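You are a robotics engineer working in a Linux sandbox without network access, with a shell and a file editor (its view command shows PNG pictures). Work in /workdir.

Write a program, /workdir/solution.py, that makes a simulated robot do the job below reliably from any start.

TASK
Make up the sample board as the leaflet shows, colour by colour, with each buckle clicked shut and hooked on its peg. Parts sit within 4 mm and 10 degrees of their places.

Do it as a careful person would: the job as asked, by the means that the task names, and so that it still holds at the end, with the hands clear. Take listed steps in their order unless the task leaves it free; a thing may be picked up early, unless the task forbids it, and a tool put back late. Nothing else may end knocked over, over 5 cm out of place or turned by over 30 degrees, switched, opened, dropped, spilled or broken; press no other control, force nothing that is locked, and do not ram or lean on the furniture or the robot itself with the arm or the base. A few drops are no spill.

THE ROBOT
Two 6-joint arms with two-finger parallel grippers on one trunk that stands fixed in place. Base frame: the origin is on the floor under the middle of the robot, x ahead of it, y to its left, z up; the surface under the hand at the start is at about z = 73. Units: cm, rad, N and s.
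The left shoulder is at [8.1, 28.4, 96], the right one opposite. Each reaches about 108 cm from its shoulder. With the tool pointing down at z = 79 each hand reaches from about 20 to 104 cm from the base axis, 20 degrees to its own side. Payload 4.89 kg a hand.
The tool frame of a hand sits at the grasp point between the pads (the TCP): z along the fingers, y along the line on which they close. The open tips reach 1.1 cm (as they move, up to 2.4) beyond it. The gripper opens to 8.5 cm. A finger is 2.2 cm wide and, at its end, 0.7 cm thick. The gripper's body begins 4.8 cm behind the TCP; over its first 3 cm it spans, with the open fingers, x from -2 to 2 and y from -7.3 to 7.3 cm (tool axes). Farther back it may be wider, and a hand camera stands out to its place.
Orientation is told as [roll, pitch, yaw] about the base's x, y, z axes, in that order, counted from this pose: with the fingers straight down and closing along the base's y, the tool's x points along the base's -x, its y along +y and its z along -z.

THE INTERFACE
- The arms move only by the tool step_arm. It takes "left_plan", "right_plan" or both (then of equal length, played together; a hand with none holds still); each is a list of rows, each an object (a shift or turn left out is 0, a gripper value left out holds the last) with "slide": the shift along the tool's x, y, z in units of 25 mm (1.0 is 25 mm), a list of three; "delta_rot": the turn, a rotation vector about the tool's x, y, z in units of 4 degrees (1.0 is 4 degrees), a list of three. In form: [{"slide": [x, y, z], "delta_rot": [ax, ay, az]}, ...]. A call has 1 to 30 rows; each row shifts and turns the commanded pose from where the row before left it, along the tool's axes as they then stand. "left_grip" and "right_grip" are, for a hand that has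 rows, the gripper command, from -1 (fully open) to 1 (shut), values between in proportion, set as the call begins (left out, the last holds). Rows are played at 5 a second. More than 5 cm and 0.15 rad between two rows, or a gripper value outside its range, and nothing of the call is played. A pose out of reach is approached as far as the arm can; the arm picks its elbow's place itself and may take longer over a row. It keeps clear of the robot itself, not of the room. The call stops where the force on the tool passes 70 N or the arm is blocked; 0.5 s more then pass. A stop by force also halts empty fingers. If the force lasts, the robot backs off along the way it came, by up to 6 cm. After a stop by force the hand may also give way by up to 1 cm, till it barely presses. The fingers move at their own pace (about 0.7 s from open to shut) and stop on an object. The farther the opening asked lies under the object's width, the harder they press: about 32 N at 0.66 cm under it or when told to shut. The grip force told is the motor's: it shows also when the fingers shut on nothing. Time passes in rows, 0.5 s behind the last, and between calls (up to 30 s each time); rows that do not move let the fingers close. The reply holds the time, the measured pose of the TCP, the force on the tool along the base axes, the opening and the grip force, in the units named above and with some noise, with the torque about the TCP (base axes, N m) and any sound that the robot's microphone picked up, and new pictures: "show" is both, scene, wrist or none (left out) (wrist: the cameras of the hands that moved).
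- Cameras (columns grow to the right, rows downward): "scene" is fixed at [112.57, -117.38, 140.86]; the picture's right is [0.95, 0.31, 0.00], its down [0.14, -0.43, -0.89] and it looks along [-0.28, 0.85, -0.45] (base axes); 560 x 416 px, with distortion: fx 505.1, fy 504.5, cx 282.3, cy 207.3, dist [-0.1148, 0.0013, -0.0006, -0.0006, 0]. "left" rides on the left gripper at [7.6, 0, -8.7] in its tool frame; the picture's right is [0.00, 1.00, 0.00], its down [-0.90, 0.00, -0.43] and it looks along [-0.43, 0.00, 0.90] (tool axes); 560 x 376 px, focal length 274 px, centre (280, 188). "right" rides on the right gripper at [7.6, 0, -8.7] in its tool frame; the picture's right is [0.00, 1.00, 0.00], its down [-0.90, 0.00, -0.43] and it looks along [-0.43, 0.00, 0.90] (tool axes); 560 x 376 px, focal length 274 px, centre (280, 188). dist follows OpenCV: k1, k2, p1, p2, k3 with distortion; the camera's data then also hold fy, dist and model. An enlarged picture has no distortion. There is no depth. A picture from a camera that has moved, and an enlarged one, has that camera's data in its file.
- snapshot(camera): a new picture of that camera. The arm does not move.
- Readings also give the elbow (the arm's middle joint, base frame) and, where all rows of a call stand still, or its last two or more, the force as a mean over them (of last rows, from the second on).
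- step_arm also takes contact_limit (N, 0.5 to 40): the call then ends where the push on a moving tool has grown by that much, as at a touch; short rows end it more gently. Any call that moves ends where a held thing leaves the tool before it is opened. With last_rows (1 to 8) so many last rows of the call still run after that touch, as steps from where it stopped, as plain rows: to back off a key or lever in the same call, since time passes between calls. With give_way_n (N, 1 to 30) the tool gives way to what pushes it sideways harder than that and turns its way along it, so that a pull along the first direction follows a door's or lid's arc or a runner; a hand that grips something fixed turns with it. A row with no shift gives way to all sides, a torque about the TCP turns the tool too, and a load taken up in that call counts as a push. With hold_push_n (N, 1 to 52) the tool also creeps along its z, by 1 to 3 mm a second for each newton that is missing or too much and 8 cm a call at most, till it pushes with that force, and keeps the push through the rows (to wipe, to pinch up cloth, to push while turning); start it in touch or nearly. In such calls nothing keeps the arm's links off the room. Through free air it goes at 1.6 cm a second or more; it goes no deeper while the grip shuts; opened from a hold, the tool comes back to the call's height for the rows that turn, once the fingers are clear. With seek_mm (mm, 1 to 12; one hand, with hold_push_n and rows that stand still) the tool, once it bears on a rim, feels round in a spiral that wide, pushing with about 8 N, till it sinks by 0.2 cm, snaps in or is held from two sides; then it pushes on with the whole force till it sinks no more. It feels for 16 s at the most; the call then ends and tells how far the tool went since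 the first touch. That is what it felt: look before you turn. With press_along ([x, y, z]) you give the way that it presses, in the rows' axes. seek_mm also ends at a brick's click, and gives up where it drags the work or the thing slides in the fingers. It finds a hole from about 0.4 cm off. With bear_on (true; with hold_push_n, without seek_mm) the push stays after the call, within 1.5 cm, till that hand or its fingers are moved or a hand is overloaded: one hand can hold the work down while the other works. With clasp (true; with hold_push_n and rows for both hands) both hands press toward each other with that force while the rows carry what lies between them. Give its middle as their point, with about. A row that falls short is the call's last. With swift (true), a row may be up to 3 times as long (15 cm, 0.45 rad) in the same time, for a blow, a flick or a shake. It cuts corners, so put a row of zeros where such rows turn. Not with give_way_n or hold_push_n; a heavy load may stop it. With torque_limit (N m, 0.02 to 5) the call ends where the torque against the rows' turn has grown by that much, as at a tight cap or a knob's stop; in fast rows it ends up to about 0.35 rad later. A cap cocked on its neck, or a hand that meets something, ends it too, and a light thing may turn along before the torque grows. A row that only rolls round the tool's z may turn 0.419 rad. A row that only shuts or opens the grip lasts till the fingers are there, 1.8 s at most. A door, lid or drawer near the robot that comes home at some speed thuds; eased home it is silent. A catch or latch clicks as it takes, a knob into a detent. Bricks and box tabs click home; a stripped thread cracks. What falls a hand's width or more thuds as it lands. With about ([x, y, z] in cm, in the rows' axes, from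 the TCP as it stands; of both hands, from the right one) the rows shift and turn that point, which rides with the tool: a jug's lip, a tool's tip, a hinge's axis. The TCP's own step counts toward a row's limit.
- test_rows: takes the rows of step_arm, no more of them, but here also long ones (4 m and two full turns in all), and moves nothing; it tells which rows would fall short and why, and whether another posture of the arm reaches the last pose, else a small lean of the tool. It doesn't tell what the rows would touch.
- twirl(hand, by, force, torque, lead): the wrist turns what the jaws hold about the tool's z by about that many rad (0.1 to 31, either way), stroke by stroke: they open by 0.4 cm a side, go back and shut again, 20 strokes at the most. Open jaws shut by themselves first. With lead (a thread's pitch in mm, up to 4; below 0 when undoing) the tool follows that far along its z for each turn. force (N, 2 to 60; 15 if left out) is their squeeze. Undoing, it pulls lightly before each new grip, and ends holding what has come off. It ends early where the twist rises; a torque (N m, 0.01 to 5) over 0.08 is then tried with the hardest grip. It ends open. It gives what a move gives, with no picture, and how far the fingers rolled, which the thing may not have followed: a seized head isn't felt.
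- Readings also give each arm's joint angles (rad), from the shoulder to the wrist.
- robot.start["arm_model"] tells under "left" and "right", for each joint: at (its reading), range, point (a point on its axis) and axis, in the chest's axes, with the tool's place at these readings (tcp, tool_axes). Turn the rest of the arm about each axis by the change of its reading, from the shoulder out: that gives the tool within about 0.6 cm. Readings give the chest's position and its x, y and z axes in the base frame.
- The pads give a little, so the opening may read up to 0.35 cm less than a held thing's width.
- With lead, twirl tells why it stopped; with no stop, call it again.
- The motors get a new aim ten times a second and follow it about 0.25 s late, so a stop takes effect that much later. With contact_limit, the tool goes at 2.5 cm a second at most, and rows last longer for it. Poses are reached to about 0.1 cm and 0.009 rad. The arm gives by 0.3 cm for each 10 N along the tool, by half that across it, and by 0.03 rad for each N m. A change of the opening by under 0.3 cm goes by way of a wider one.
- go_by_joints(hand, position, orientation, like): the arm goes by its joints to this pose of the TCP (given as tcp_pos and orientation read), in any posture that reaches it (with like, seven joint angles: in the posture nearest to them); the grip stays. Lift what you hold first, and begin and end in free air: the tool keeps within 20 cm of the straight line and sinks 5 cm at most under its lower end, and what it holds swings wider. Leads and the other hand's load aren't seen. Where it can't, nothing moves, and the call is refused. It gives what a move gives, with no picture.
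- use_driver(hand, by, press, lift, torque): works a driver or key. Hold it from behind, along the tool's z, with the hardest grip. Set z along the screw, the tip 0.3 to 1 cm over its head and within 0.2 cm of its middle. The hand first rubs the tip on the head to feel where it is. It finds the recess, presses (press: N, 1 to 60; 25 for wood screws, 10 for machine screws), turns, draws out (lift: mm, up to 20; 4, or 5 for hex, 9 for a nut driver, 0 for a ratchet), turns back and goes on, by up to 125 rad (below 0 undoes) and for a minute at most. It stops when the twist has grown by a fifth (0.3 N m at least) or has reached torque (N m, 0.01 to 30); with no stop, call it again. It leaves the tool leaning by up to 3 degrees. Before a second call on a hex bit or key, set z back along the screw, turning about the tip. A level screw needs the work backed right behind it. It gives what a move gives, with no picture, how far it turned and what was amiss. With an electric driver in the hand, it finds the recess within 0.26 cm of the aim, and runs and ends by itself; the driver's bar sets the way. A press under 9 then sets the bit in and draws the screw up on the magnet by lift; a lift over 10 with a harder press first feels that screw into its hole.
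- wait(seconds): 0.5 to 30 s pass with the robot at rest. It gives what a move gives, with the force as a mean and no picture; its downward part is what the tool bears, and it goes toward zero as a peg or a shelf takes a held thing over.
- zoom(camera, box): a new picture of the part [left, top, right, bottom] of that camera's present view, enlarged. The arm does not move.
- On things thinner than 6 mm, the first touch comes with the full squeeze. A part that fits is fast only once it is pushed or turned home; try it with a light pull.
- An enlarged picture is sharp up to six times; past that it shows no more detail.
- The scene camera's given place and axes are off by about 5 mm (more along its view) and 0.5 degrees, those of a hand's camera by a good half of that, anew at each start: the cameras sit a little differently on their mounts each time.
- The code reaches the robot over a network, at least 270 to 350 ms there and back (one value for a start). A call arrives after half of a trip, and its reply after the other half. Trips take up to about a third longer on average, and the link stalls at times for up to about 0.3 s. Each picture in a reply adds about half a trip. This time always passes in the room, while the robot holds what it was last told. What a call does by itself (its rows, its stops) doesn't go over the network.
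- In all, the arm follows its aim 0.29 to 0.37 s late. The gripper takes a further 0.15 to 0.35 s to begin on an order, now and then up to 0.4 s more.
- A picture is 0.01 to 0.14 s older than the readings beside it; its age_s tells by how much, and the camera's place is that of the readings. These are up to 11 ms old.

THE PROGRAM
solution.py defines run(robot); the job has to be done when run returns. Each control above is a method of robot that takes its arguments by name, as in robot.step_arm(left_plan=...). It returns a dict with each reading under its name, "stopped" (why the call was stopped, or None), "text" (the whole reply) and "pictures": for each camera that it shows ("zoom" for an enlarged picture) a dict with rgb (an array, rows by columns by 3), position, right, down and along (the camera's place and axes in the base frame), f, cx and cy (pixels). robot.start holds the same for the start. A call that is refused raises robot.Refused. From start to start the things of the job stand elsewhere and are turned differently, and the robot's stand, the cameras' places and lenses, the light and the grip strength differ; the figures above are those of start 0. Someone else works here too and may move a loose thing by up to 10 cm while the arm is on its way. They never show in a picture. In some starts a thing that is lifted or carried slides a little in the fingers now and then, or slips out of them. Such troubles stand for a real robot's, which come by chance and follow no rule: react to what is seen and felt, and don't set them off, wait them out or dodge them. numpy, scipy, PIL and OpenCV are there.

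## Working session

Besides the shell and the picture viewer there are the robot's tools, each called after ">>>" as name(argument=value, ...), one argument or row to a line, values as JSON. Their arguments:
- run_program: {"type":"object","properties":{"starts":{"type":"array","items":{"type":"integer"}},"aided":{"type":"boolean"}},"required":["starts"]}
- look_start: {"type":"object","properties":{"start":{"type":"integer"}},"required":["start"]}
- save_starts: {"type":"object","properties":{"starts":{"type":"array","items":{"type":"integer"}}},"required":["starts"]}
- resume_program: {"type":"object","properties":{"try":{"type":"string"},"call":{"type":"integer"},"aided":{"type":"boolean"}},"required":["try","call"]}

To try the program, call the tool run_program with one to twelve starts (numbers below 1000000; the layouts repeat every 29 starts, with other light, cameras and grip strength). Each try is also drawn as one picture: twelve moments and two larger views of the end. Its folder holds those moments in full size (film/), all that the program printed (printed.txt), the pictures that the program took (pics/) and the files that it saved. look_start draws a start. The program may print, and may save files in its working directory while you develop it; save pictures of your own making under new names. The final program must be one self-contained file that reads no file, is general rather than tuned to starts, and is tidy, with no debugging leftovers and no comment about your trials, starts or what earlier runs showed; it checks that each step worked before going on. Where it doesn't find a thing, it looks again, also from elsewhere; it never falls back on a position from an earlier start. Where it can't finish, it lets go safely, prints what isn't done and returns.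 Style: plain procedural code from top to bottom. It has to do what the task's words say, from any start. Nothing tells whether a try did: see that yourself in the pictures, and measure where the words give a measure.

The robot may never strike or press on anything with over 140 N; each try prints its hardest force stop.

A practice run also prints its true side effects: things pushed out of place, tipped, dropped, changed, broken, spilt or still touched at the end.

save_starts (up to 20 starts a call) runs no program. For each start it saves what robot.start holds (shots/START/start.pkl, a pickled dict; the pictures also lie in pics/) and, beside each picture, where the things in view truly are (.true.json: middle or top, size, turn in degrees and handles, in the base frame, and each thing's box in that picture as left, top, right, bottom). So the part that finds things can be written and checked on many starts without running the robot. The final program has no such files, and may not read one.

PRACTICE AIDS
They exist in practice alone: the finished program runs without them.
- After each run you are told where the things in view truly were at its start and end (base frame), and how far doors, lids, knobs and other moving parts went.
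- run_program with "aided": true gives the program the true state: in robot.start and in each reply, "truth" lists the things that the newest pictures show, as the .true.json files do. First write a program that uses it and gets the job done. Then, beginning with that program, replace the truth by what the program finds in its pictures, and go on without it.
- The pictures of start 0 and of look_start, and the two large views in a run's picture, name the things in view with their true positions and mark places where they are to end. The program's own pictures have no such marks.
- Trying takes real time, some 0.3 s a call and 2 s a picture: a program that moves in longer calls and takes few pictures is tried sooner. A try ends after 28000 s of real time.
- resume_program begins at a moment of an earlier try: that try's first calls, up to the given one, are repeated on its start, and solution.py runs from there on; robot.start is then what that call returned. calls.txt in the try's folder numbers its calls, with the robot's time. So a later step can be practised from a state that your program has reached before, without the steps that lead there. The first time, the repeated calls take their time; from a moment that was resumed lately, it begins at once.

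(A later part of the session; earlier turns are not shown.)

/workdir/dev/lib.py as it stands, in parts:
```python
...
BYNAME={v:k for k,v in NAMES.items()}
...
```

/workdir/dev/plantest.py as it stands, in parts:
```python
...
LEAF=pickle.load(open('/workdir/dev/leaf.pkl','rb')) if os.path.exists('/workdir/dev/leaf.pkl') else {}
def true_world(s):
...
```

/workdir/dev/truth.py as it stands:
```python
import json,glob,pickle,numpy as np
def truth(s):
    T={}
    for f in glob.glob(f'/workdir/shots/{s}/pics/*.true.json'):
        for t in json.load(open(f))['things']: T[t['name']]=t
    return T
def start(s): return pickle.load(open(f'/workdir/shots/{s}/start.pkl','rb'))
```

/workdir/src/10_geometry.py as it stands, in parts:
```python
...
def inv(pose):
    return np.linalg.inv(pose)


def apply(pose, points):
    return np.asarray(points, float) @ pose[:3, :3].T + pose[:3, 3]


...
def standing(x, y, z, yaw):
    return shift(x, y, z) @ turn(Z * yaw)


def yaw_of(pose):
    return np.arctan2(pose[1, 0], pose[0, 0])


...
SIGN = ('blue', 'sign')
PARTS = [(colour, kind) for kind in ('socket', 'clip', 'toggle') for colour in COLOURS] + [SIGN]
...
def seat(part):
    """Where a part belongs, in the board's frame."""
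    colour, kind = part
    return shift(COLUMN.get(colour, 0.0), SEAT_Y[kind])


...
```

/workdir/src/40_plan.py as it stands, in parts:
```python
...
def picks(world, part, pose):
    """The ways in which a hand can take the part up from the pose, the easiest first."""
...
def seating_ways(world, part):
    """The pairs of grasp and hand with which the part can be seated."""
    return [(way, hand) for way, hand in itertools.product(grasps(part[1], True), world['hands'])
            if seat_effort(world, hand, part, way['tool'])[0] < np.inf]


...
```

```bash
cd /workdir && cat src/50_work* src/60_main*
```

```text
# ---------------------------------------------------------------- picking and placing

ENTRY = 1.55
FEELING = {'socket': ((0, 0), (0, 0.25), (0, -0.25), (0, 0.55), (0, -0.55)),
           'toggle': ((0, 0), (0, 0.14), (0.14, 0), (0, -0.14), (-0.14, 0)),
           'sign': ((0, 0), (0.22, 0), (-0.22, 0), (0, 0.14), (0, -0.14), (0.45, 0), (-0.45, 0), (0.7, 0), (-0.7, 0))}


def name(part):
    return ' '.join(part)


def descend(world, hand, goal, touch=3.5):
    """Goes straight to the goal, slower at the end. Returns whether it met something on the way."""
    start = tool_pose(world, hand)
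    near = raised(goal, np.clip(start[2, 3] - goal[2, 3], 0, 0.8))
    return follow(world, hand, line(start, near, 0.5) + line(near, goal, 0.25), touch)


def rise(world, hand, height=HOVER):
    slide(world, hand, raised(tool_pose(world, hand), height), 1.0)


def corners(part, pose):
    """Points round a part, with a margin."""
    points = np.vstack(SHAPES[part[1]])
    return apply(pose, block(*np.column_stack([points.min(0) - 0.6, points.max(0) + 0.6]).ravel()))


def check_part(world, view, part):
    """Refits a part that should lie where it was; one that does not is forgotten."""
    known, view = world['parts'][part], masked(world, view, part)
    if part == SIGN and upright(known):
        pose, score = fit_part(view, part, known, (0.1, 0.5, 1e-3, 0.1, 1e-4, 0.1), COARSE[1:], known, True)
    elif part in world['unsure'] and part not in world['astray']:
        pose, score = fit_either_way(view, part, known)
    else:
        pose, score = fit_part(view, part, known, FLAT, COARSE[1:], expected=True)
    if score < (0.3 if part == SIGN else 0.5) or gap(pose, known)[0] > 1.5:
        forget(world, part)
        raise Trouble('the %s is not where it should be' % name(part))
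    note(world, part, pose)
    world['unsure'].discard(part)
    return pose


def check_board(world, view):
    """Refits the board in a view from close by. Returns whether it is still about where it was."""
    pose, score = fit_board(world, view, world['board'], FINE, (0.3, 0.3, 1e-3, 1e-4, 1e-4, 0.01), 0)
    if score > 0.6:
        move_board(world, pose)
    return score > 0.6


def hover(world, hand, tool):
    """Brings the hand above a tool pose given in the board's frame, and checks where the board is."""
    travel(world, hand, raised(world['board'] @ tool, HOVER))
    if not check_board(world, take_view(world, hand)):
        refind_board(world, [hand])
        travel(world, hand, raised(world['board'] @ tool, HOVER))
    settle(world, hand, raised(world['board'] @ tool, HOVER), 0.2)


def close_on(world, hand, width, reopen):
    """Shuts the fingers. Returns whether they hold something that wide; if not, they open again."""
    if max(width - 0.55, 0.15) < set_fingers(world, hand, 0) < width + 0.3:
        return True
    set_fingers(world, hand, reopen)
    return False


def pick(world, plan):
    """Takes a part up as planned, after a last look from just above it."""
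    part, hand, way = plan['part'], plan['hand'], plan['way']
    set_fingers(world, hand, plan['opening'])
    travel(world, hand, raised(world['parts'][part] @ way['approach'], HOVER))
    expected = world['parts'][part]
    pose = check_part(world, take_view(world, hand, corners(part, expected)), part)
    if gap(pose, expected)[0] > 0.6 or gap(pose, expected)[1] > 0.15:
        world['unsure'].add(part)
        raise Trouble('the %s lies otherwise than thought' % name(part))
    goal, depth = pose @ way['approach'], engaged(world, part)
    settle(world, hand, raised(goal, HOVER), 0.15)
    if descend(world, hand, goal):
        rise(world, hand)
        for near in [near for near, known in world['parts'].items() if gap(known, pose)[0] < 16]:
            if not seated(world, near):
                forget(world, near)
                world['astray'].add(near)
        raise Trouble('the fingers met something beside the %s' % name(part))
    settle(world, hand, goal, 0.1)
    x, _, z = (inv(tool_pose(world, hand)) @ goal)[:3, 3]
    forget(world, part)
    world['astray'].add(part)
    if not close_on(world, hand, way['width'], plan['opening']):
        rise(world, hand)
        raise Trouble('the fingers did not close on the %s' % name(part))
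    world['held'][hand] = part, shift(x, 0, z) @ inv(way['tool'])
    if depth is not None:
        slide(world, hand, shift(*-pose[:3, 1] * (LANE + depth)) @ goal, 0.3, touch=3)
    rise(world, hand)


def release(world, hand, place):
    """Lets go of a part that stands in the place, and draws the hand back."""
    part = world['held'][hand][0]
    set_fingers(world, hand, opening_of(world, hand) + 1.0)
    world['held'][hand], world['parts'][part] = None, place
    world['unsure'].add(part)
    rise(world, hand)


def put_down(world, hand, spot=None):
    """Sets the held part on a free place of the table."""
    part, grip = world['held'][hand]
    if spot is None:
        spot = spot_for(world, hand, part, inv(grip), opening_of(world, hand))
    if spot is None:
        raise NoWay('no free place for the %s' % name(part))
    goal = spot @ inv(grip)
    travel(world, hand, raised(goal, HOVER))
    settle(world, hand, raised(goal, HOVER), 0.15)
    descend(world, hand, raised(goal, -0.6))
    release(world, hand, spot)


def hand_over(world, giver):
    """Passes the sign to the other hand, and returns that hand."""
    taker, grip = other(giver), world['held'][giver][1]
    plan = passing(world, giver, inv(grip))
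    if plan is None:
        raise NoWay('the hands cannot meet to pass the sign')
    meeting, second = plan
    travel(world, giver, meeting @ inv(grip))
    goal = tool_pose(world, giver) @ grip @ second
    set_fingers(world, taker, 3.0)
    travel(world, taker, goal @ shift(z=-STAND_OFF))
    met = slide(world, taker, goal, 0.5, touch=3.5)
    if not met:
        settle(world, taker, goal, 0.07)
    grip = inv(tool_pose(world, taker)) @ goal @ inv(second)
    if met or not close_on(world, taker, WIDTH['sign'], 3.0):
        slide(world, taker, goal @ shift(z=-STAND_OFF), 1.0)
        raise Trouble('the %s hand did not get hold of the sign' % taker)
    set_fingers(world, giver, opening_of(world, giver) + 2)
    world['held'] = {giver: None, taker: (SIGN, grip)}
    slide(world, giver, tool_pose(world, giver) @ shift(z=-STAND_OFF), 1.0)
    return taker


def lower_in(world, hand, goal):
    """Lowers the held part from just above its place till it bears. Returns how far above the goal that is."""
    if not descend(world, hand, raised(goal, ENTRY)):
        settle(world, hand, raised(goal, ENTRY), 0.07)
        slide(world, hand, raised(goal, -0.3), 0.2, touch=4)
    return tool_pose(world, hand)[2, 3] - goal[2, 3]


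def push_in(world, hand):
    """Sets the held clip down before its socket and pushes it in, no farther than the loose board bears well.
    A clip that catches is let lie flat and gripped anew. Returns whether it went in."""
    (colour, _), grip = world['held'][hand]

    def home(ahead, height):
        return world['parts'][colour, 'socket'] @ shift(0, ahead - SHUT, height) @ inv(grip)

    def enter(height):
        settle(world, hand, home(-LANE, height), 0.08)
        caught = slide(world, hand, home(-0.7, height), 0.3, touch=2.5)
        slide(world, hand, home(-LANE if caught else 0.25, height), 0.15, touch=10)
        return not caught

    def grip_anew():
        set_fingers(world, hand, WIDTH['clip'] + 0.9)
        descend(world, hand, home(-LANE, 0))
        return set_fingers(world, hand, 0) > WIDTH['clip'] - 0.55

    height, snaps = lower_in(world, hand, home(-LANE, 0)), world['snaps']
    inside = height < 0.3 and enter(height + 0.1) or height < 0.9 and grip_anew() and enter(0.1)
    if world['snaps'] > snaps:
        world['shut'].add(colour)
    return inside


def fit_in(world, hand, place):
    """Brings the held part from above its place into it, feeling round a little where it bears on a rim.
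    Returns whether it went in."""
    part, grip = world['held'][hand]
    for offset in FEELING[part[1]]:
        height = lower_in(world, hand, shift(*place[:3, :2] @ offset) @ place @ inv(grip))
        if height < 0.35:
            return True
        if height > ENTRY + 0.5:
            break
        rise(world, hand, max(0.3, ENTRY - height))
    return False


def check_seat(world, hand, part):
    """Measures a part that has just been let go in its place; a toggle or the sign from the side."""
    if part[1] not in TALL:
        view = take_view(world, hand)
        if check_board(world, view):
            check_part(world, view, part)
            return
        refind_board(world)
    confirm(world, part)


def seat_part(world, hand):
    """Brings the held part to its place on the board, seats it, lets go and checks it."""
    for _ in range(2):
        part, grip = world['held'][hand]
        if part == SIGN and seat_effort(world, hand, part, inv(grip))[0] == np.inf:
            hand = hand_over(world, hand)
    part, grip = world['held'][hand]
    cost, place = seat_effort(world, hand, part, inv(grip))
    if cost == np.inf:
        raise Trouble('the %s cannot be seated as it is held' % name(part))
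    hover(world, hand, place @ shift(y=-LANE * (part[1] == 'clip')) @ inv(grip))
    if not (push_in(world, hand) if part[1] == 'clip' else fit_in(world, hand, world['board'] @ place)):
        rise(world, hand)
        if part[1] == 'clip':
            world['unsure'].add((part[0], 'socket'))
        raise Trouble('the %s does not go into its place' % name(part))
    release(world, hand, world['board'] @ place)
    check_seat(world, hand, part)


def pinch(world, clip):
    """Squeezes a buckle end to end till it clicks, which puts no push on the loose board."""
    colour = clip[0]
    front, back = SEAT_Y['clip'] - 2.96 + engaged(world, clip), SEAT_Y['socket'] + 2.72
    hand, tool = pinch_plan(world, colour, (front + back) / 2)
    set_fingers(world, hand, 8.54)
    hover(world, hand, tool)
    goal, snaps = world['board'] @ tool, world['snaps']
    world['unsure'].add(clip)
    if not descend(world, hand, raised(goal, 0.9)):
        settle(world, hand, raised(goal, 0.9), 0.09)
        if not descend(world, hand, goal):
            width = set_fingers(world, hand, BUCKLE_LENGTH - 0.4)
            if world['snaps'] > snaps or abs(width - BUCKLE_LENGTH) < 0.1:
                world['shut'].add(colour)
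            set_fingers(world, hand, 8.54)
    rise(world, hand)
    check_seat(world, hand, clip)


# ---------------------------------------------------------------- the job

def get_ready(world):
    """Finds the board, the leaflet and the parts, and learns how the cameras sit."""
    find_board(world)
    view = find_leaflet(world)
    calibrate_camera(world, world['hands'][0])
    world['hands'][1:] = [hand for hand in world['hands'][1:] if attempt(world, calibrate_camera, hand)]
    view['pose'] = camera_at(world, view['hand'], view['tool'])['pose']
    world['leaflet'] = fit_leaflet(world, view, world['leaflet'])[0]
    find_parts(world)
    world['ground'] = [pose[:2, 3] for pose in world['parts'].values()] + list(apply(world['board'], SLAB)[::2, :2])


def due(world):
    """The parts of the leaflet's first step that is not done yet, without those that have been tried enough."""
    waiting = [part for part in PARTS if not seated(world, part) and world['tries'][part] < TRIES
               and (part[1] != 'clip' or seated(world, (part[0], 'socket')))]
    return [part for part in waiting if part[1] == waiting[0][1]]


def advance(world):
    """Does the next thing that the job needs."""
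    for hand in [hand for hand in HANDS if world['held'][hand]]:
        world['tries'][world['held'][hand][0]] += 0.5
        try:
            put_down(world, hand)
        except NoWay:
            (seat_part if world['tries'][world['held'][hand][0]] < TRIES else let_go)(world, hand)
    find_parts(world)
    world['tries'].update(dict.fromkeys(missing(world), TRIES / 2))
    todo = due(world)
    for part in [part for part in todo if part in world['unsure'] and part in world['parts']]:
        if part[1] in TALL or on_board(world, world['parts'][part][:3, 3]):
            world['tries'][part] += 0.25
            confirm(world, part)
    if missing(world) or due(world) != todo or not todo:
        return
    for part in todo:
        depth = engaged(world, part)
        if depth is not None and (depth > -0.5 or part[0] in world['shut']):
            world['tries'][part] += 1
            pinch(world, part)
            return
    plan = choose(world, todo)
    if plan is None:
        world['tries'].update(dict.fromkeys(todo, TRIES / 2))
        world['unsure'].update(todo)
        raise Trouble('no hand can take: ' + ', '.join(map(name, todo)))
    world['tries'][plan['part']] += 1
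    pick(world, plan)
    if 'spot' in plan:
        put_down(world, plan['hand'], plan['spot'])
    else:
        seat_part(world, plan['hand'])


def check_hands(world):
    """Notes a part that has slipped out of the fingers, so that it is looked for below them."""
    for hand, held in world['held'].items():
        if held:
            step_arm(world, hand, [{}] * 5)
            if opening_of(world, hand) < 0.4 * WIDTH[held[0][1]]:
                print('the %s has slipped out of the fingers' % name(held[0]))
                world['last'][held[0]] = middle(held[0], tool_pose(world, hand) @ held[1])
                world['held'][hand] = None


def inspect(world):
    """Looks over the whole board; a part that no longer seems to be where it was is marked for a close look."""
    view = refind_board(world)
    for part in [part for part in PARTS if seated(world, part) and part != SIGN]:
        known = world['parts'][part]
        pose, score = fit_part(masked(world, view, part), part, known, expected=True)
        if score < 0.45 or gap(pose, known)[0] > 0.2 or gap(pose, known)[1] > 0.05:
            world['unsure'].add(part)


def attempt(world, step, *arguments):
    """Runs a step and returns whether it worked; if not, tells why."""
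    try:
        step(world, *arguments)
        return True
    except (Trouble, world['robot'].Refused) as trouble:
        print(trouble)
        check_hands(world)
        return False


def let_go(world, hand):
    """Lowers whatever the hand still holds straight down till it bears, and opens."""
    tool = tool_pose(world, hand)
    descend(world, hand, raised(tool, TABLE - 0.5 - apply(tool, load_points(world, hand))[:, 2].min()))
    release(world, hand, tool_pose(world, hand) @ world['held'][hand][1])


def work(world):
    """Works till nothing is due and a last look over the board agrees."""
    inspections = 0
    for _ in range(80):
        if due(world):
            attempt(world, advance)
        elif inspections == 3 or attempt(world, inspect) and not due(world):
            return
        else:
            inspections += 1


def run(robot):
    chest = np.array(robot.start['chest position'])
    world = {'robot': robot, 'reply': robot.start, 'snaps': 0, 'active': None,
             'arms': {hand: read_arm(robot.start['arm_model'][hand], chest) for hand in HANDS},
             'mounts': {hand: np.zeros(6) for hand in HANDS}, 'held': dict.fromkeys(HANDS),
             'parts': {}, 'last': {}, 'unsure': set(), 'astray': set(), 'shut': set(),
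             'tries': collections.Counter()}
    if any(attempt(world, get_ready) for _ in range(3)):
        work(world)
    for hand, step in itertools.product(HANDS, (put_down, let_go)):
        if world['held'][hand]:
            attempt(world, step, hand)
    for hand in HANDS:
        attempt(world, park, hand)
    undone = [name(part) for part in PARTS if not seated(world, part)]
    print('Not done: ' + ', '.join(undone) if undone else 'The board is made up.')
```

```bash
cd /workdir && cat dev/dry.py dev/fake.py dev/plantest.py dev/log.py dev/drop.py dev/fl.sh dev/ed.py dev/lib.py
```

```text
"""dry run: real planner/router, oracle vision. usage: dry.py [drop=kind] layouts..."""
import sys; sys.path.insert(0,'/workdir/dev')
import lib; from lib import *
from fake import Fake
from plantest import true_world
G=vars(lib); orig=dict(G)
def dry(s,drop=None,seed=0,verbose=False):
    rng=np.random.default_rng(seed+100*s); W=true_world(s); real=dict(W['parts']); msgs=[]; st={'drop':drop}
    G.update(orig)
    G['print']=lambda *a:msgs.append(str(a[0]))
    def tv(w,h,p=None):
        st['w']=w; t=tool_pose(w,h); return {**camera_at(w,h,t),'hand':h,'tool':t}
    G['take_view']=tv; G['make_view']=lambda *a:None; G['masked']=lambda w,v,p=None:v
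    G['spot_board']=lambda w,v:W['board']; G['fit_board']=lambda *a,**k:(W['board'],1); G['spot_leaflet']=G['fit_leaflet']=lambda *a:(W['leaflet'],1)
    G['calibrate']=lambda *a:0; G['right_way_up']=lambda v,p:p; G['sightings']=lambda *a:[]
    def scan(w,v,parts):
        for p in parts:
            u=project(v,middle(p,real[p]))
            if (u>20).all() and (u<PICTURE-20).all(): note(w,p,real[p]); w['unsure'].add(p)
    G['scan']=scan
    def fp(v,p,*a,**k): st['p']=p; return real[p],1
    G['fit_part']=G['fit_either_way']=G['fit_askew']=fp
    G['find_hole']=lambda v,P:(yaw_of(P)-np.pi/2,1)
    def sf(w,h,o):
        w['reply']=w['robot'].step_arm(**{h+'_plan':[{}],h+'_grip':1-max(o,.5)/4.27}); return BUCKLE_LENGTH if 7<o<7.5 else o
    G['set_fingers']=sf
    def co(w,h,width,re): sf(w,h,width); return True
    G['close_on']=co
    def rel(w,h,place):
        real[w['held'][h][0]]=place; msgs.append('down '+name(w['held'][h][0])) if not on_board(w,place[:3,3]) else 0; orig['release'](w,h,place)
    G['release']=rel
    def ho(w,h): r=orig['hand_over'](w,h); msgs.append('pass@%s'%tool_pose(w,r)[:3,3].round()); return r
    G['hand_over']=ho
    def sp(w,h):
        p=w['held'][h][0]
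        if p[1]==st['drop']:
            st['drop']=None; a,b=middle(p,real[p]),(w['board']@seat(p))[:3,3]
            for i in range(500):
                c=a+(b-a)*rng.uniform(0,1)+rng.normal(0,3,3); ob=on_board(w,c*[1,1,0]+Z*75)
                P=standing(c[0],c[1],TABLE+BOARD_HEIGHT*ob,rng.uniform(0,7))@(tipped(p[1]) if p[1] in TALL else np.eye(4))
                V=apply(P,np.vstack(SHAPES[p[1]])); V=np.vstack([V+(V[k]-V)*t for k in range(0,len(V),max(1,len(V)//8)) for t in (.25,.5)]+[V])+Z*.05
                if distance(V,obstacles(w,(p,'slab') if ob else (p,)))>0.1 and (not ob or on_board(w,middle(p,P))): break
            real[p]=P; w['last'][p]=middle(p,P); w['held'][h]=None; st['P']=P; raise Trouble('DROP %s %s'%(name(p),apply(inv(w['board']),middle(p,P)).round(1)))
        orig['seat_part'](w,h)
    G['seat_part']=sp
    if drop:
        kinds=['socket','clip','toggle','sign']; k=kinds.index(drop)
        def ready(w):
            orig['get_ready'](w)
            for p in PARTS:
                if kinds.index(p[1])<k: real[p]=w['parts'][p]=W['board']@seat(p); w['unsure'].discard(p); w['shut'].add(p[0]) if k>1 else 0
        G['get_ready']=ready
        def due(w): return [p for p in orig['due'](w) if p[1]==drop and (st['drop'] or p in w['last'] and p in w['astray'] and st['P'] is not None and p==st.setdefault('q',p))]
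        G['due']=due
    R=Fake(s); t=time.time(); G['run'](R)
    return '%2d %3.0fs '%(s,time.time()-t)+'; '.join(m for m in msgs if not (drop and m.startswith(('Not done','The board'))))+(' => %s'%seated(st['w'],st['q']) if drop else '')
if __name__=='__main__':
    a=sys.argv[1:]; drop=a.pop(0) if a and not a[0].isdigit() else None
    for s in [int(x) for x in a] or range(29): print(dry(s%29,drop,s//29),flush=True)
import sys; sys.path.insert(0,'/workdir/dev')
from lib import *
import lib
class Fake:
    class Refused(Exception): pass
    def __init__(s,n):
        s.start=dict(start(n)); s.state={k:v for k,v in s.start.items() if not isinstance(v,dict)}
        s.start['truth']=list(truth(n).values()); s.calls=0; s.rows=0
        s.state['stopped']=None; s.state['text']=''
    def pose(s,h):
        return shift(*s.state[h+'_tcp_pos'])@turn(Rotation.from_euler('xyz',s.state[h+'_orientation']).as_rotvec())@DOWN
    def step_arm(s,**k):
        s.calls+=1
        for h in HANDS:
            if h+'_plan' in k:
                T=s.pose(h); assert 1<=len(k[h+'_plan'])<=30
                for r in k[h+'_plan']:
                    s.rows+=1
                    d=np.array(r.get('slide',(0,0,0)))*2.5; a=np.array(r.get('delta_rot',(0,0,0)))*np.radians(4)
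                    assert np.linalg.norm(d)<=5 and np.linalg.norm(a)<=.15,(d,a)
                    T=T@shift(*d)@turn(a)
                s.state[h+'_tcp_pos']=T[:3,3].tolist(); s.state[h+'_orientation']=Rotation.from_matrix((T@DOWN)[:3,:3]).as_euler('xyz').tolist()
                if h+'_grip' in k: s.state[h+'_gripper_width']=4.27*(1-k[h+'_grip'])
        return dict(s.state)
    def pic(s,h):
        C=s.pose(h)@CAMERA
        return dict(rgb=np.zeros((376,560,3),'u1'),right=C[:3,0],down=C[:3,1],along=C[:3,2],position=C[:3,3],f=273.5,cx=280,cy=188)
    def snapshot(s,camera): return dict(s.state,pictures={camera:s.pic(camera)})
    def zoom(s,camera,box): return dict(s.state,pictures={'zoom':s.pic(camera)})
    def wait(s,seconds): return dict(s.state)
import sys; sys.path.insert(0,'/workdir/dev')
from lib import *
import os
LEAF=pickle.load(open('/workdir/dev/leaf.pkl','rb')) if os.path.exists('/workdir/dev/leaf.pkl') else {}
def true_world(s):
    T=truth(s); d=start(s); b=T['sample board']
    w={'arms':{h:read_arm(d['arm_model'][h],np.array(d['chest position'])) for h in HANDS},'held':{h:None for h in HANDS},'seated':set(),'unsure':set(),'shut':set(),'active':'right'}
    w['board']=standing(*b['centre'][:2],TABLE+BOARD_HEIGHT,np.radians(b['yaw']))
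    w['parts']={p:true_pose(T,p) for p in NAMES}; w['rest']=w['parts'][SIGN]
    ty=0 if b['centre'][1]>30 else -np.pi/2 if s==19 else -np.pi/4
    F=standing(*b['centre'][:2],73,ty)
    back=max([15]+[apply(inv(F),p[:3,3])[1]+4 for p in w['parts'].values() if abs(apply(inv(F),p[:3,3])[0])<22])
    w['leaflet']=LEAF.get(s,F@shift(0,back))
    w['hands']=[h for h in HANDS if np.linalg.norm((w['board'][:3,3]-w['arms'][h]['base'])[:2])<105]
    w['ground']=[p[:2,3] for p in w['parts'].values()]
    return w
def tag(p): return p['part'][0][0].replace('b','k')+p['hand'][0].upper()+'%d'%round(np.degrees(np.arccos(-p['way']['tool'][2,2])))+('/%.1f'%p['cost'] if p['cost']>1.5 else '')
if __name__=='__main__':
  for s in ([int(a) for a in sys.argv[1:]] or range(29)):
    w=true_world(s); out=[]; t=time.time()
    for kind in ('socket','clip','toggle','sign'):
        for n in range(10):
            todo=[p for p in NAMES if p[1]==kind and p not in w['seated']]
            if not todo: break
            p=choose(w,todo)
            if not p: out.append('FAIL%s'%todo); break
            w['active']=p['hand']
            if p.get("spot") is None: out.append(tag(p)+(" PASS %s"%p["meeting"][:3,3] if "meeting" in p else "")); w['parts'][p['part']]=w['board']@seat(p['part']); w['seated'].add(p['part'])
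            else: out.append('[%s%s w%.0f]'%(tag(p),p['part'][1][0] if p['part'][1]!=kind else '',p['way']['width']*10)); w['parts'][p['part']]=p['spot']
        out.append('|')
    print('%2d'%s,*out,'%.0fs'%(time.time()-t),flush=True)
import pickle as _pk, time as _tm
_V=[]; _T={}; _L=open('log.txt','w'); _W={}
_N={(c,k):c+' '+n for c in COLOURS for k,n in (('socket','buckle socket'),('clip','buckle clip'),('toggle','cord toggle'))}; _N[SIGN]='blue sign'
np.set_printoptions(precision=2,suppress=True,linewidth=200)
def _log(*a):
    w=_W.get('w'); _L.write('%6.1f c%d v%d '%(w['reply']['clock'] if w else 0,_W.get('n',0),len(_V)-1)+' '.join(map(str,a))+'\n'); _L.flush()
def _err(part,P):
    t=_T.get(_N[part]); 
    if not t or t['_v']!=len(_V): return ''
    m=middle(part,P); return 'err %s yaw %.0f tilt %s/%.0f'%(m-t['centre'],(np.degrees(yaw_of(P))-t['yaw']+90)%180-90,t['tilt'],np.degrees(np.arccos(np.clip(P[2,2],-1,1))))
class _R:
    def __init__(s,r): s.r=r; s.start=r.start; s.Refused=r.Refused
    def __getattr__(s,k):
        def f(*a,**kw):
            _W['n']=_W.get('n',0)+1; rep=getattr(s.r,k)(*a,**kw)
            for t in rep.get('truth') or []:
                if rep.get('pictures'): _T[t['name']]=dict(t,_v=len(_V)+1)
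            heard=[l for l in rep['text'].split('\n') if 'heard' in l]
            if rep.get('stopped') or heard: _log('  !',(rep.get('stopped') or '').replace('the force on the tool changed by as much as was asked; the commanded pose now lies on the row\'s line, as far along as the tool got','touch'),*heard,[np.array(rep[h+'_contact_force']) for h in HANDS if h+'_plan' in kw])
            return rep
        return f
def _wrap(fn,after,before=None):
    f=globals()[fn]
    def g(*a,**k):
        if a and isinstance(a[0],dict) and 'robot' in a[0]: _W['w']=a[0]
        b=before(*a,**k) if before else None
        try: r=f(*a,**k)
        except Trouble as e:
            if not hasattr(e,'seen'): e.seen=1; _log('TROUBLE',fn,e)
            raise
        after(r,b,*a,**k); return r
    globals()[fn]=g
def _tv(v,b,w,*a,**k): _V.append(({**v,'truth':{k:t for k,t in _T.items() if t['_v']==len(_V)+1},'rgb':np.round(v['rgb']).astype('u1')},_pk.loads(_pk.dumps({k:x for k,x in w.items() if k!='robot' and k!='reply'}|{'reply':{k:x for k,x in w['reply'].items() if k!='pictures'}}))))
_wrap('take_view',_tv)
_S=[]
_wrap('fit_part',lambda r,*a,**k:_S.append(round(float(r[1]),2)))
_wrap('fit_board',lambda r,*a,**k:_S.append(round(float(r[1]),2)))
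_clr=lambda *a,**k:_S.clear()
_wrap('calibrate',lambda r,b,w,h,vs:_log('cal',h,round(r,3),w['board'][:2,3],np.degrees(yaw_of(w['board'])).round(2)))
_wrap('spot_leaflet',lambda r,b,*a:_log('leaflet',r[0] is not None and r[0][:2,3],round(r[1],2)))
_wrap('scan',lambda r,b,w,*a:set(w['parts'])-b and _log('scan',[name(p)+(' '+_err(p,w['parts'][p]) if p in w['last'] else '') for p in w['parts'] if p not in b]),lambda w,*a:set(w['parts']))
_wrap('confirm',lambda r,b,w,p:_log('confirm',name(p),_S,_err(p,w['parts'][p]) if p in w['parts'] else 'LOST'),_clr)
_wrap('choose',lambda r,b,w,t:_log('PLAN',r and (name(r['part']),r['hand'],'cost %.1f lean %.0f'%(r['cost'],np.degrees(np.arccos(-r['way']['tool'][2,2]))),'spot' in r and r['spot'][:2,3]),'%.1fs'%(_tm.process_time()-b)),lambda *a:_tm.process_time())
_wrap('check_part',lambda r,b,w,v,p:_log(' part',name(p),_S,'moved',(r-b)[:2,3],_err(p,r)),lambda w,v,p:(_S.clear(),w['parts'][p])[1])
_wrap('check_board',lambda r,b,w,v:_log(' board',_S,(inv(b)@w['board'])[:2,3],np.degrees(yaw_of(inv(b)@w['board'])).round(2)),lambda w,v:(_S.clear(),w['board'])[1])
_wrap('hover',lambda r,b,w,h,*a:w['held'][h] and _log(' grip',_err(w['held'][h][0],b(w,h))),lambda w,h,*a:lambda w,h:_V[-1][0]['tool']@w['held'][h][1])
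_wrap('fit_askew',lambda r,*a,**k:_S.append('A%.2f'%r[1]))
_E=[]
def _fo(r,b,w,h,poses,*a,**k): _E.append((tool_pose(w,h)-poses[-1])[:3,3])
_wrap('follow',_fo)
_wrap('settle',lambda r,b,w,h,g,*a:len(_E)>3 and _log('  settle',*a,b,*_E),lambda w,h,g,*a:(_E.clear(),(tool_pose(w,h)-g)[:3,3])[1])
def _rel(w,h):
    p,g=w['held'][h]; return (inv(w['board']@seat(p))@tool_pose(w,h)@g)[:3,3]
_wrap('fit_in',lambda r,b,w,h,*a:_log(' fit_in',r,_rel(w,h)))
_wrap('push_in',lambda r,b,w,h,*a:_log(' push_in',r,_rel(w,h),np.array(w['reply'][h+'_contact_force'])))
_wrap('check_seat',lambda r,b,w,v,p:p in w['parts'] and _log('SEATED' if seated(w,p) else 'UNSEATED',name(p),(inv(w['board']@seat(p))@w['parts'][p])[:2,3],np.degrees(yaw_of(inv(w['board']@seat(p))@w['parts'][p])).round(1)))
_wrap('pinch_plan',lambda r,b,w,c,y:_log('PINCH',c,r[0],'y %.2f lean %.0f'%(y,np.degrees(np.arccos(-r[1][2,2])))))
_wrap('set_fingers',lambda r,b,w,h,o:(o==0 and 0 or 7<o<7.5) and _log('  fingers',r,w['reply'][h+'_finger_force'],np.array(w['reply'][h+'_contact_force'])))
_wrap('lower_in',lambda r,b,w,h,g:r>0.3 and _log('  lower',round(r,2)))
_wrap('inspect',lambda r,b,w:_log('INSPECT',_S[-13:],[name(p) for p in w['unsure']]),_clr)
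_wrap('hand_over',lambda r,b,w,h:_log('HANDOVER to',r,tool_pose(w,r)[:3,3]))
for _f in ('pinch','pick','seat_part','put_down','advance','get_ready','refind_board'): _wrap(_f,lambda *a,**k:None)
def _final():
    b=_T.get('sample board'); out=[]
    if not b: return out
    B=standing(*b['centre'][:2],TABLE+BOARD_HEIGHT,np.radians(b['yaw']))
    for p in PARTS:
        t=_T.get(_N[p])
        if t: out.append('\n%s %s yaw %.0f tilt %s'%(name(p),apply(inv(B),t['centre'])-middle(p,seat(p)),(t['yaw']-b['yaw']+90)%180-90,t['tilt']))
    return out
_run=run
def run(robot):
    try: _run(_R(robot))
    finally:
        _log('END',*_final()); _pk.dump({'views':_V,'truth':_T},open('views.pkl','wb'))
_DROPS=DROPS
_travel=travel
def travel(world,hand,goal):
    h=world['held'][hand]
    if h and _DROPS.get(h[0]):
        frac=_DROPS[h[0]].pop(0)
        if not world['held'][other(hand)]: park(world,other(hand))
        P=[tool_pose(world,hand)]+route(world,hand,goal); k=max(1,int(len(P)*frac))
        follow(world,hand,P[1:k])
        Q=[tool_pose(world,hand)]+P[k:k+2]; Q=[Q[0]]+line(Q[0],Q[-1],1.5)[:3]
        step_arm(world,hand,[row_between(a,b) for a,b in zip(Q,Q[1:])],**{hand+'_grip':float(np.clip(1-(opening_of(world,hand)+0.8)/4.27,-1,1))})
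        step_arm(world,hand,[{}]*5); set_fingers(world,hand,0); _log('DROP',name(h[0]),tool_pose(world,hand)[:3,3])
        raise Trouble('test drop')
    _travel(world,hand,goal)
def due(world):
    return [p for p in _DROPS if not seated(world,p) and world['tries'][p]<TRIES][:1]
def inspect(world): pass
#!/bin/sh
grep -v "settle\| touch\| board \[0.[6-9]" /workdir/runs/$1/log.txt | sed 's/np.float64//g; s/  */ /g'
import glob
def _path(p): return glob.glob('/workdir/src/%s*'%p)[0] if p[0].isdigit() else '/workdir/'+p
def sub(p,*pairs):
    p=_path(p); s=open(p).read()
    for a,b in zip(pairs[::2],pairs[1::2]):
        assert s.count(a)==1,(p,s.count(a),a); s=s.replace(a,b)
    open(p,'w').write(s)
def between(p,a,b,new):
    p=_path(p); s=open(p).read(); i=s.index(a); j=s.index(b,i+1) if b else len(s); open(p,'w').write(s[:i]+new+s[j:])
import sys,glob,pickle,time; sys.path.insert(0,'/workdir/dev')
from util import save,tile
from truth import *
for f in sorted(glob.glob('/workdir/src/*.py')): exec(compile(open(f).read(),f,'exec'))
np.set_printoptions(precision=3,suppress=True,linewidth=200)
def dataset(path):
    D=pickle.load(open(path+'/views.pkl','rb'))
    for tag,v in D['views']: v['rgb']=v['rgb'].astype('f4')
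    return D
def draw(view,items=(),scale=1):
    im=np.clip(view['rgb'],0,255).astype('u1')
    im=cv2.resize(im,None,fx=scale,fy=scale,interpolation=cv2.INTER_CUBIC)
    for pieces,pose in items:
        P,N=outline(view,pieces,pose)
        for u in (project(view,apply(pose,P))+.5)*scale-.5: cv2.circle(im,tuple(np.round(u*16).astype(int).tolist()),10,(0,255,255),-1,cv2.LINE_AA,4)
    return im
NAMES={(c,k):c+' '+n for c in COLOURS for k,n in (('socket','buckle socket'),('clip','buckle clip'),('toggle','cord toggle'))}
NAMES['blue','sign']='blue sign'
BYNAME={v:k for k,v in NAMES.items()}
def true_pose(T,part):
    t=T[NAMES[part]]; return standing(*t['centre'][:2],73.5 if part[1]=='sign' else 73,np.radians(t['yaw']))
def logged(path):
    D=pickle.load(open(glob.glob('/workdir/runs/'+path)[0]+'/views.pkl','rb'))
    for v,w in D['views']: v['rgb']=v['rgb'].astype('f4')
    return D
def crop(v,items,pt,r=5,size=400):
    u=project(v,pt); h=r*pixels_per_cm(v,pt); sc=size/2/h
    im=draw(v,items,sc); c=((u+.5)*sc).astype(int); im=cv2.copyMakeBorder(im,size,size,size,size,cv2.BORDER_CONSTANT)
    return im[c[1]+size//2:c[1]+size//2+size,c[0]+size//2:c[0]+size//2+size]
def heldpose(v,w):
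    p,g=w['held'][v['hand']]; return p,v['tool']@g
def agreement(v,part,P,scale=1,reach=0.1):
    im=cv2.resize(np.clip(v['rgb'],0,255).astype('u1'),None,fx=scale,fy=scale,interpolation=cv2.INTER_CUBIC)
    for pr in part_matches(v,part,P,reach):
        ok=pr['found']&(abs(misfit(pr,P))<0.035+2*pr['noise'])
        for u,o in zip((project(v,apply(P,pr['points']))+.5)*scale-.5,ok): cv2.circle(im,tuple(np.round(u*16).astype(int).tolist()),18,(0,255,255) if o else (255,0,255),-1,cv2.LINE_AA,4)
    return im
```

```bash
cd /workdir && export OMP_NUM_THREADS=1 && (time python3 dev/dry.py 27) 2>&1 | tail -5; python3 - <<'E'
import sys; sys.path.insert(0,'/workdir/dev')
from lib import *
from plantest import true_world, LEAF
print(sorted(LEAF))
w=true_world(27)
print(w['board'][:3,3],np.degrees(yaw_of(w['board'])),w['leaflet'][:3,3],np.degrees(yaw_of(w['leaflet'])),w['hands'])
for p,P in w['parts'].items(): print(p,P[:3,3],np.degrees(yaw_of(P)).round())
E
```

```text
27  11s no hand can take: blue sign; no hand can take: blue sign; Not done: blue sign

real	0m11.565s
user	0m11.465s
sys	0m0.054s
[0, 1, 2, 3, 4, 5, 7, 8, 10, 13, 16, 17, 19, 21, 28]
[ 84.   -10.3   74.21] -43.0 [94.607  0.307 73.   ] -45.0 ['left', 'right']
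('red', 'socket') [ 96.8 -39.5  73. ] -52.0
('red', 'clip') [65.   6.5 73. ] -68.0
('red', 'toggle') [ 82.4 -31.7  73. ] 51.0
('yellow', 'socket') [69.  16.9 73. ] -69.0
('yellow', 'clip') [ 99.9 -23.2  73. ] -32.0
('yellow', 'toggle') [103.3 -35.2  73. ] 112.0
('green', 'socket') [108.2 -19.8  73. ] -45.0
('green', 'clip') [59.5 -6.7 73. ] -42.0
('green', 'toggle') [ 63.4 -15.6  73. ] 62.0
('black', 'socket') [61.7 21.7 73. ] -36.0
('black', 'clip') [ 92.8 -32.2  73. ] -37.0
('black', 'toggle') [48.3  7.3 73. ] -67.0
('blue', 'sign') [78.3 28.4 73.5] -1.0
```

>>> look_start(
  start=27,
)

```text
clock: 0.0
left_tcp_pos: [55.65, 21.63, 103.98]
left_orientation: [0.0, 0.0, 0.0]
left_contact_force: [-0.5, 0.4, 0.0]
left_torque: [0.03, 0.02, 0.01]
left_gripper_width: 8.54
left_finger_force: 0.0
left_joint angles: [0.136, 0.096, 0.0, 1.735, 1.833, 1.571, 0.138]
left_elbow: [9.93, 40.62, 138.23]
right_tcp_pos: [70.2, -37.59, 97.0]
right_orientation: [0.0, -0.002, 0.0]
right_contact_force: [0.1, 0.4, 0.3]
right_torque: [0.02, -0.01, -0.03]
right_gripper_width: 8.52
right_finger_force: 0.0
right_joint angles: [-0.141, 0.394, 0.0, 1.543, 1.937, 1.571, -0.141]
right_elbow: [22.43, -43.75, 135.02]
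chest position: [0.0, 0.0, 96.02]
chest axes: [[1.0, -0.0002, 0.0], [0.0002, 1.0, 0.0], [0.0, 0.0, 1.0]]
pictures: runs/019_start27/pics/000_scene.png, runs/019_start27/pics/000_right.png, runs/019_start27/pics/000_left.png
```

View /workdir/runs/019_start27/pics/000_scene.png

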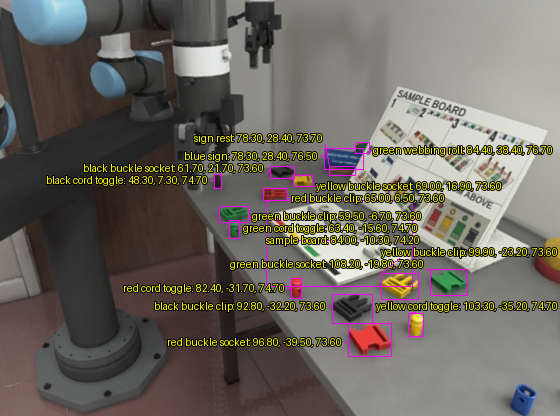

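```bash
cd /workdir && export OMP_NUM_THREADS=1 && python3 - <<'E'
import sys; sys.path.insert(0,'/workdir/dev')
from lib import *
from plantest import true_world, LEAF
w=true_world(27)
for p in PARTS[:-1]: w['parts'][p]=w['board']@seat(p)
P=w['parts'][SIGN]
print(apply(inv(w['leaflet']),P[:3,3]))
pk=picks(w,SIGN,P); print(len(pk),[(p['hand'],round(p['cost'],1)) for p in pk[:10]])
sw=seating_ways(w,SIGN); print(len(sw),collections.Counter(h for _,h in sw))
for s in LEAF:
    w=true_world(s); print(s,apply(inv(w['leaflet']),w['parts'][SIGN][:3,3]).round(1),apply(inv(w['leaflet']),w['board'][:3,3]).round(1),np.degrees(yaw_of(w['leaflet'])).round(), max(apply(inv(w['leaflet']),P[:3,3])[1] for P in w['parts'].values()).round(1))
E
```

```text
[-31.396   8.335   0.5  ]
0 []
448 Counter({'right': 244, 'left': 204})
0 [-33.2   1.8   0.5] [ -3.9 -11.9   1.2] -46.0 1.8
3 [-36.9  -7.8   0.5] [ -4.1 -19.    1.2] -1.0 -7.8
1 [-33.6  -3.1   0.5] [ -0.8 -17.9   1.2] -46.0 -3.1
10 [-34.6  -0.9   0.5] [ -6.4 -14.8   1.2] -44.0 -0.9
13 [-30.4  -7.2   0.5] [ -2.3 -20.    1.2] 1.0 -4.6
16 [-41.6  -6.7   0.5] [ -6.7 -13.    1.2] -43.0 -5.1
17 [-35.3  -1.7   0.5] [  5.4 -20.7   1.2] -45.0 -1.7
19 [-28.4  -8.8   0.5] [  0.1 -13.8   1.2] -91.0 -5.0
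2 [-28.4   5.5   0.5] [ -5.4 -13.2   1.2] -45.0 5.5
21 [-31.   -1.8   0.5] [  3.9 -14.1   1.2] -0.0 -1.8
28 [-31.6  -1.    0.5] [ -0.9 -20.2   1.2] -46.0 -1.0
4 [-34.7  -5.9   0.5] [ -2.6 -20.3   1.2] -43.0 -5.9
5 [-33.6  -0.7   0.5] [  3.1 -17.8   1.2] -46.0 -0.7
7 [-29.6  -0.8   0.5] [  4.5 -18.1   1.2] -43.0 -0.8
8 [-30.   -9.5   0.5] [  1.6 -18.1   1.2] -48.0 -4.8
```

```bash
cd /workdir && export OMP_NUM_THREADS=1 && ls shots | head -40 | tr '\n' ' '; cat dev/truth.py; python3 - <<'E'
import sys; sys.path.insert(0,'/workdir/dev')
from lib import *
d=start(27); p=d['pictures']['scene']; print({k:v for k,v in p.items() if k!='rgb'})
def ray(p,u):
    K=np.array([[p['f'],0,p['cx']],[0,p.get('fy',p['f']),p['cy']],[0,0,1]]); n=cv2.undistortPoints(np.array([[u]],float),K,np.array(p['dist']))[0,0]
    r=np.array(p['right'])*n[0]+np.array(p['down'])*n[1]+np.array(p['along']); o=np.array(p['position']); return o+r*(73-o[2])/r[2]
c=ray(p,(492,279)); print(c)
print({k:(v['centre'],v.get('size')) for k,v in truth(27).items() if k not in BYNAME})
cv2.imwrite('/tmp/a.png',cv2.resize(p['rgb'][60:416,260:560,::-1],None,fx=3,fy=3,interpolation=cv2.INTER_CUBIC))
E
```

```text
0 1 10 11 12 13 14 15 16 17 18 19 2 20 21 22 23 24 25 26 27 28 3 4 5 6 7 8 9 import json,glob,pickle,numpy as np
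def truth(s):
    T={}
    for f in glob.glob(f'/workdir/shots/{s}/pics/*.true.json'):
        for t in json.load(open(f))['things']: T[t['name']]=t
    return T
def start(s): return pickle.load(open(f'/workdir/shots/{s}/start.pkl','rb'))
{'position': array([101.36, -95.6 , 123.09]), 'right': array([0.946, 0.325, 0.   ]), 'down': array([ 0.143, -0.416, -0.898]), 'along': array([-0.291,  0.85 , -0.44 ]), 'f': 469.3, 'cx': 282.3, 'cy': 207.3, 'fy': 468.7, 'dist': array([-0.115,  0.001, -0.001, -0.001,  0.   ]), 'model': 'radial', 'age_s': 0.078}
[115.653 -15.177  73.   ]
{'sample board': ([84.0, -10.3, 74.2], [30.0, 17.6, 2.4]), 'sign rest': ([78.3, 28.4, 73.7], [8.0, 3.6, 1.4]), 'green webbing roll': ([84.4, 38.4, 76.7], [9.8, 9.8, 2.5])}
```

View /tmp/a.png

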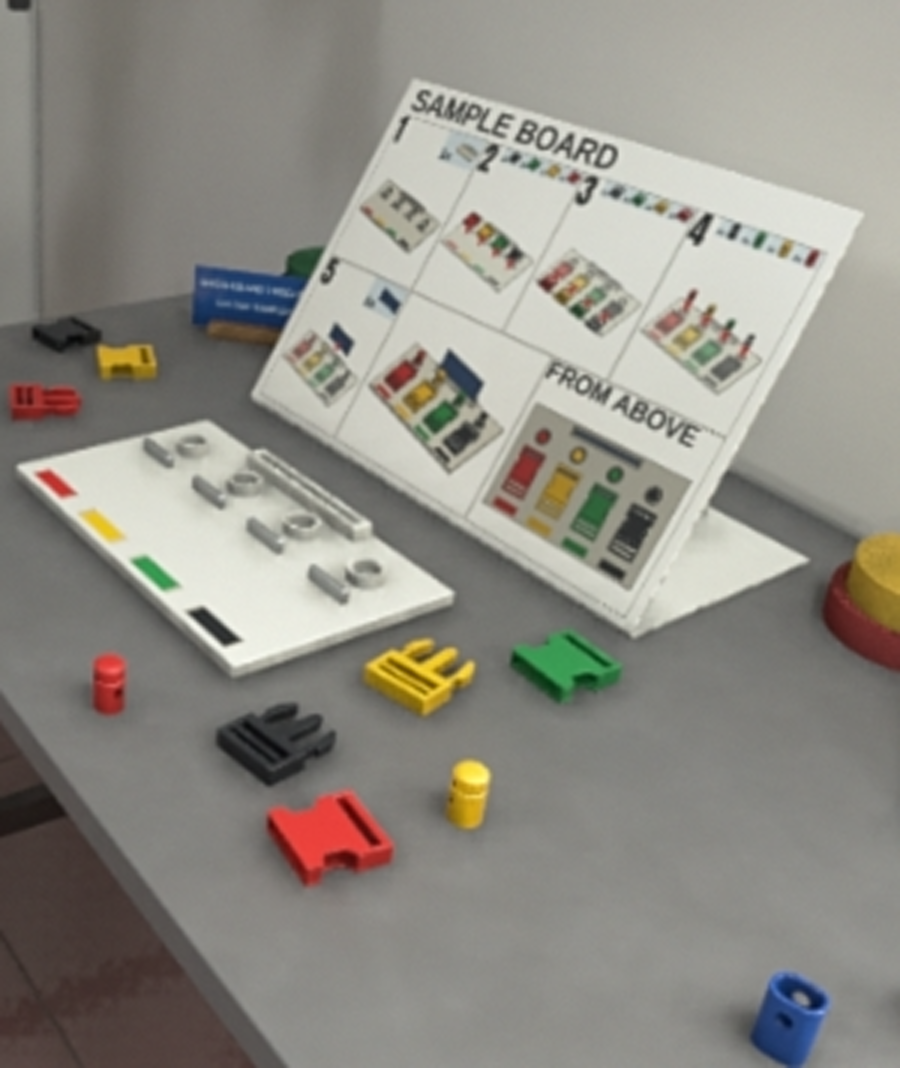

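```bash
cd /workdir && export OMP_NUM_THREADS=1 && python3 - <<'E'
import sys; sys.path.insert(0,'/workdir/dev')
from lib import *
d=start(27); p=d['pictures']['scene']
def ray(p,u):
    K=np.array([[p['f'],0,p['cx']],[0,p.get('fy',p['f']),p['cy']],[0,0,1]]); n=cv2.undistortPoints(np.array([[u]],float),K,np.array(p['dist']))[0,0]
    r=np.array(p['right'])*n[0]+np.array(p['down'])*n[1]+np.array(p['along']); o=np.array(p['position']); return o+r*(73-o[2])/r[2]
a=ray(p,(343.3,194)); b=ray(p,(471,272.3)); print(a,b,np.linalg.norm(a-b))
print('check: red toggle',ray(p,(260+110/3,60+708/3)),'yellow toggle',ray(p,(260+469/3,60+820/3)))
F=standing(*(a+b)/2,np.arctan2(*(b-a)[1::-1])); print(np.degrees(yaw_of(F)))
print(apply(inv(F),[(78.3,28.4,73),(84.4,38.4,73),(84,-10.3,73)]))
# distractors relative to leaflets
from plantest import LEAF
for s,L in LEAF.items():
    T=truth(s); print(s,[(k,apply(inv(L),v['centre']).round(1).tolist()) for k,v in T.items() if k not in BYNAME and k not in('sample board',)])
E
```

```text
[80.523 13.657 73.   ] [111.77  -14.016  73.   ] 41.739218635963
check: red toggle [ 82.059 -31.575  73.   ] yellow toggle [103.047 -35.002  73.   ]
-41.52838151091776
[[-32.308   9.563   0.   ]
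 [-34.372  21.094   0.   ]
 [ -2.384 -15.63    0.   ]]
0 [('green webbing roll', [-35.3, 15.7, 3.7]), ('sign rest', [-33.2, 1.8, 0.7])]
3 [('sign rest', [-36.9, -7.8, 0.7]), ('green webbing roll', [-36.6, 13.8, 3.7])]
1 [('sign rest', [-33.6, -3.1, 0.7]), ('green webbing roll', [-33.6, 12.9, 3.7])]
10 [('sign rest', [-34.6, -0.9, 0.7]), ('green webbing roll', [-35.9, 15.7, 3.7])]
13 [('sign rest', [-30.4, -7.2, 0.7]), ('green webbing roll', [-30.4, 15.1, 3.7])]
16 [('sign rest', [-41.6, -6.7, 0.7]), ('green webbing roll', [-37.0, 15.1, 3.7])]
17 [('green webbing roll', [-33.1, 13.8, 3.7]), ('sign rest', [-35.3, -1.7, 0.7])]
19 [('sign rest', [-28.4, -8.8, 0.7])]
2 [('sign rest', [-28.4, 5.5, 0.7]), ('green webbing roll', [-36.3, 18.8, 3.7])]
21 [('sign rest', [-31.0, -1.8, 0.7]), ('green webbing roll', [-28.7, 14.2, 3.7])]
28 [('sign rest', [-31.6, -1.0, 0.7]), ('green webbing roll', [-34.6, 14.0, 3.7])]
4 [('sign rest', [-34.7, -5.9, 0.7]), ('green webbing roll', [-34.0, 14.5, 3.7])]
5 [('sign rest', [-33.6, -0.7, 0.7]), ('green webbing roll', [-31.3, 14.0, 3.7])]
7 [('sign rest', [-29.6, -0.8, 0.7]), ('green webbing roll', [-28.8, 14.8, 3.7])]
8 [('sign rest', [-30.0, -9.5, 0.7]), ('green webbing roll', [-29.2, 14.5, 3.7])]
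```

```bash
cd /workdir && export OMP_NUM_THREADS=1 && python3 - <<'E'
import sys; sys.path.insert(0,'/workdir/dev')
from lib import *
d=start(27); p=d['pictures']['scene']
def ray(p,u,z=73):
    K=np.array([[p['f'],0,p['cx']],[0,p.get('fy',p['f']),p['cy']],[0,0,1]]); n=cv2.undistortPoints(np.array([[u]],float),K,np.array(p['dist']))[0,0]
    r=np.array(p['right'])*n[0]+np.array(p['down'])*n[1]+np.array(p['along']); o=np.array(p['position']); return o+r*(z-o[2])/r[2]
a=ray(p,(343.3,194)); b=ray(p,(471,272.3))
F=standing(*(a+b)/2,np.arctan2(*(b-a)[1::-1]))
for n,u in (('back edge',(720,460)),('back edge',(870,535)),('red roll left',(827,620)),('red roll front',(890,665)),('base plate',(808,560)),('front edge',(280,1060)),('front edge',(0,700)),('left edge',(0,325)),('left edge',(190,295))):
    print(n,apply(inv(F),ray(p,(260+u[0]/3,60+u[1]/3))).round(1))
for s in range(29):
    T=truth(s); r=T.get('green webbing roll'); b=T['sample board']; g=T['blue sign']
    ty=0 if b['centre'][1]>30 else -np.pi/2 if s==19 else -np.pi/4
    Fi=inv(standing(*b['centre'][:2],73,ty))
    print(s,apply(Fi,g['centre'])[:2].round(1),r and apply(Fi,r['centre'])[:2].round(1),[ (k,apply(Fi,v['centre'])[:2].round(1)) for k,v in T.items() if k not in BYNAME and k not in ('sample board','sign rest','green webbing roll')])
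E
```

```text
back edge [ 7.1 26.8  0. ]
back edge [21.1 26.4  0. ]
red roll left [26.4 13.   0. ]
red roll front [31.9 11.9  0. ]
base plate [20.9 18.9  0. ]
front edge [ 35.7 -39.5   0. ]
front edge [  6.4 -38.1   0. ]
left edge [-47.6 -10.4   0. ]
left edge [-45.6  10.5   0. ]
0 [-29.   14.4] [-30.8  28.4] []
1 [-32.7  15.1] [-32.5  31.1] []
2 [-23.1  18.6] [-31.   31.9] []
3 [-32.6  11.7] [-32.   33.3] []
4 [-32.5  13.5] [-32.3  33.9] []
5 [-36.6  17.5] [-34.2  32.2] []
6 [-35.9   9.2] [-32.2  31.3] []
7 [-34.8  16. ] [-34.6  31.6] []
8 [-31.1  10. ] [-29.3  33.9] []
9 [-28.8  12.2] [-32.5  28.4] []
10 [-28.4  13.4] [-30.  30.] []
11 [-26.  17.] [-31.1  30.3] []
12 [-35.6  13.2] [-32.2  33.1] []
13 [-28.4  12.1] [-28.9  34.4] []
14 [-33.8  12.6] [-33.4  27.1] []
15 [-35.6  12.8] [-31.7  32.5] [('black webbing roll', array([-32.2,  32.5]))]
16 [-35.    5.3] [-31.   27.2] []
17 [-40.7  19.2] [-38.3  34.6] []
18 [-33.9  13.9] [-30.3  30.2] []
19 [-28.4   5.7] None []
20 [-33.5  14.8] [-33.7  29.7] []
21 [-34.9  12.4] [-32.6  28.4] []
22 [-35.4  15.3] None []
23 [-34.4   4.7] [-33.9  27.9] []
24 [-32.1  17.5] [-30.1  30.2] []
25 [-28.8  18.5] [-30.6  31.9] []
26 [-33.9  11.4] [-32.   29.6] []
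27 [-31.4  23.3] [-34.2  34.7] []
28 [-30.2  20. ] [-32.9  35. ] []
```

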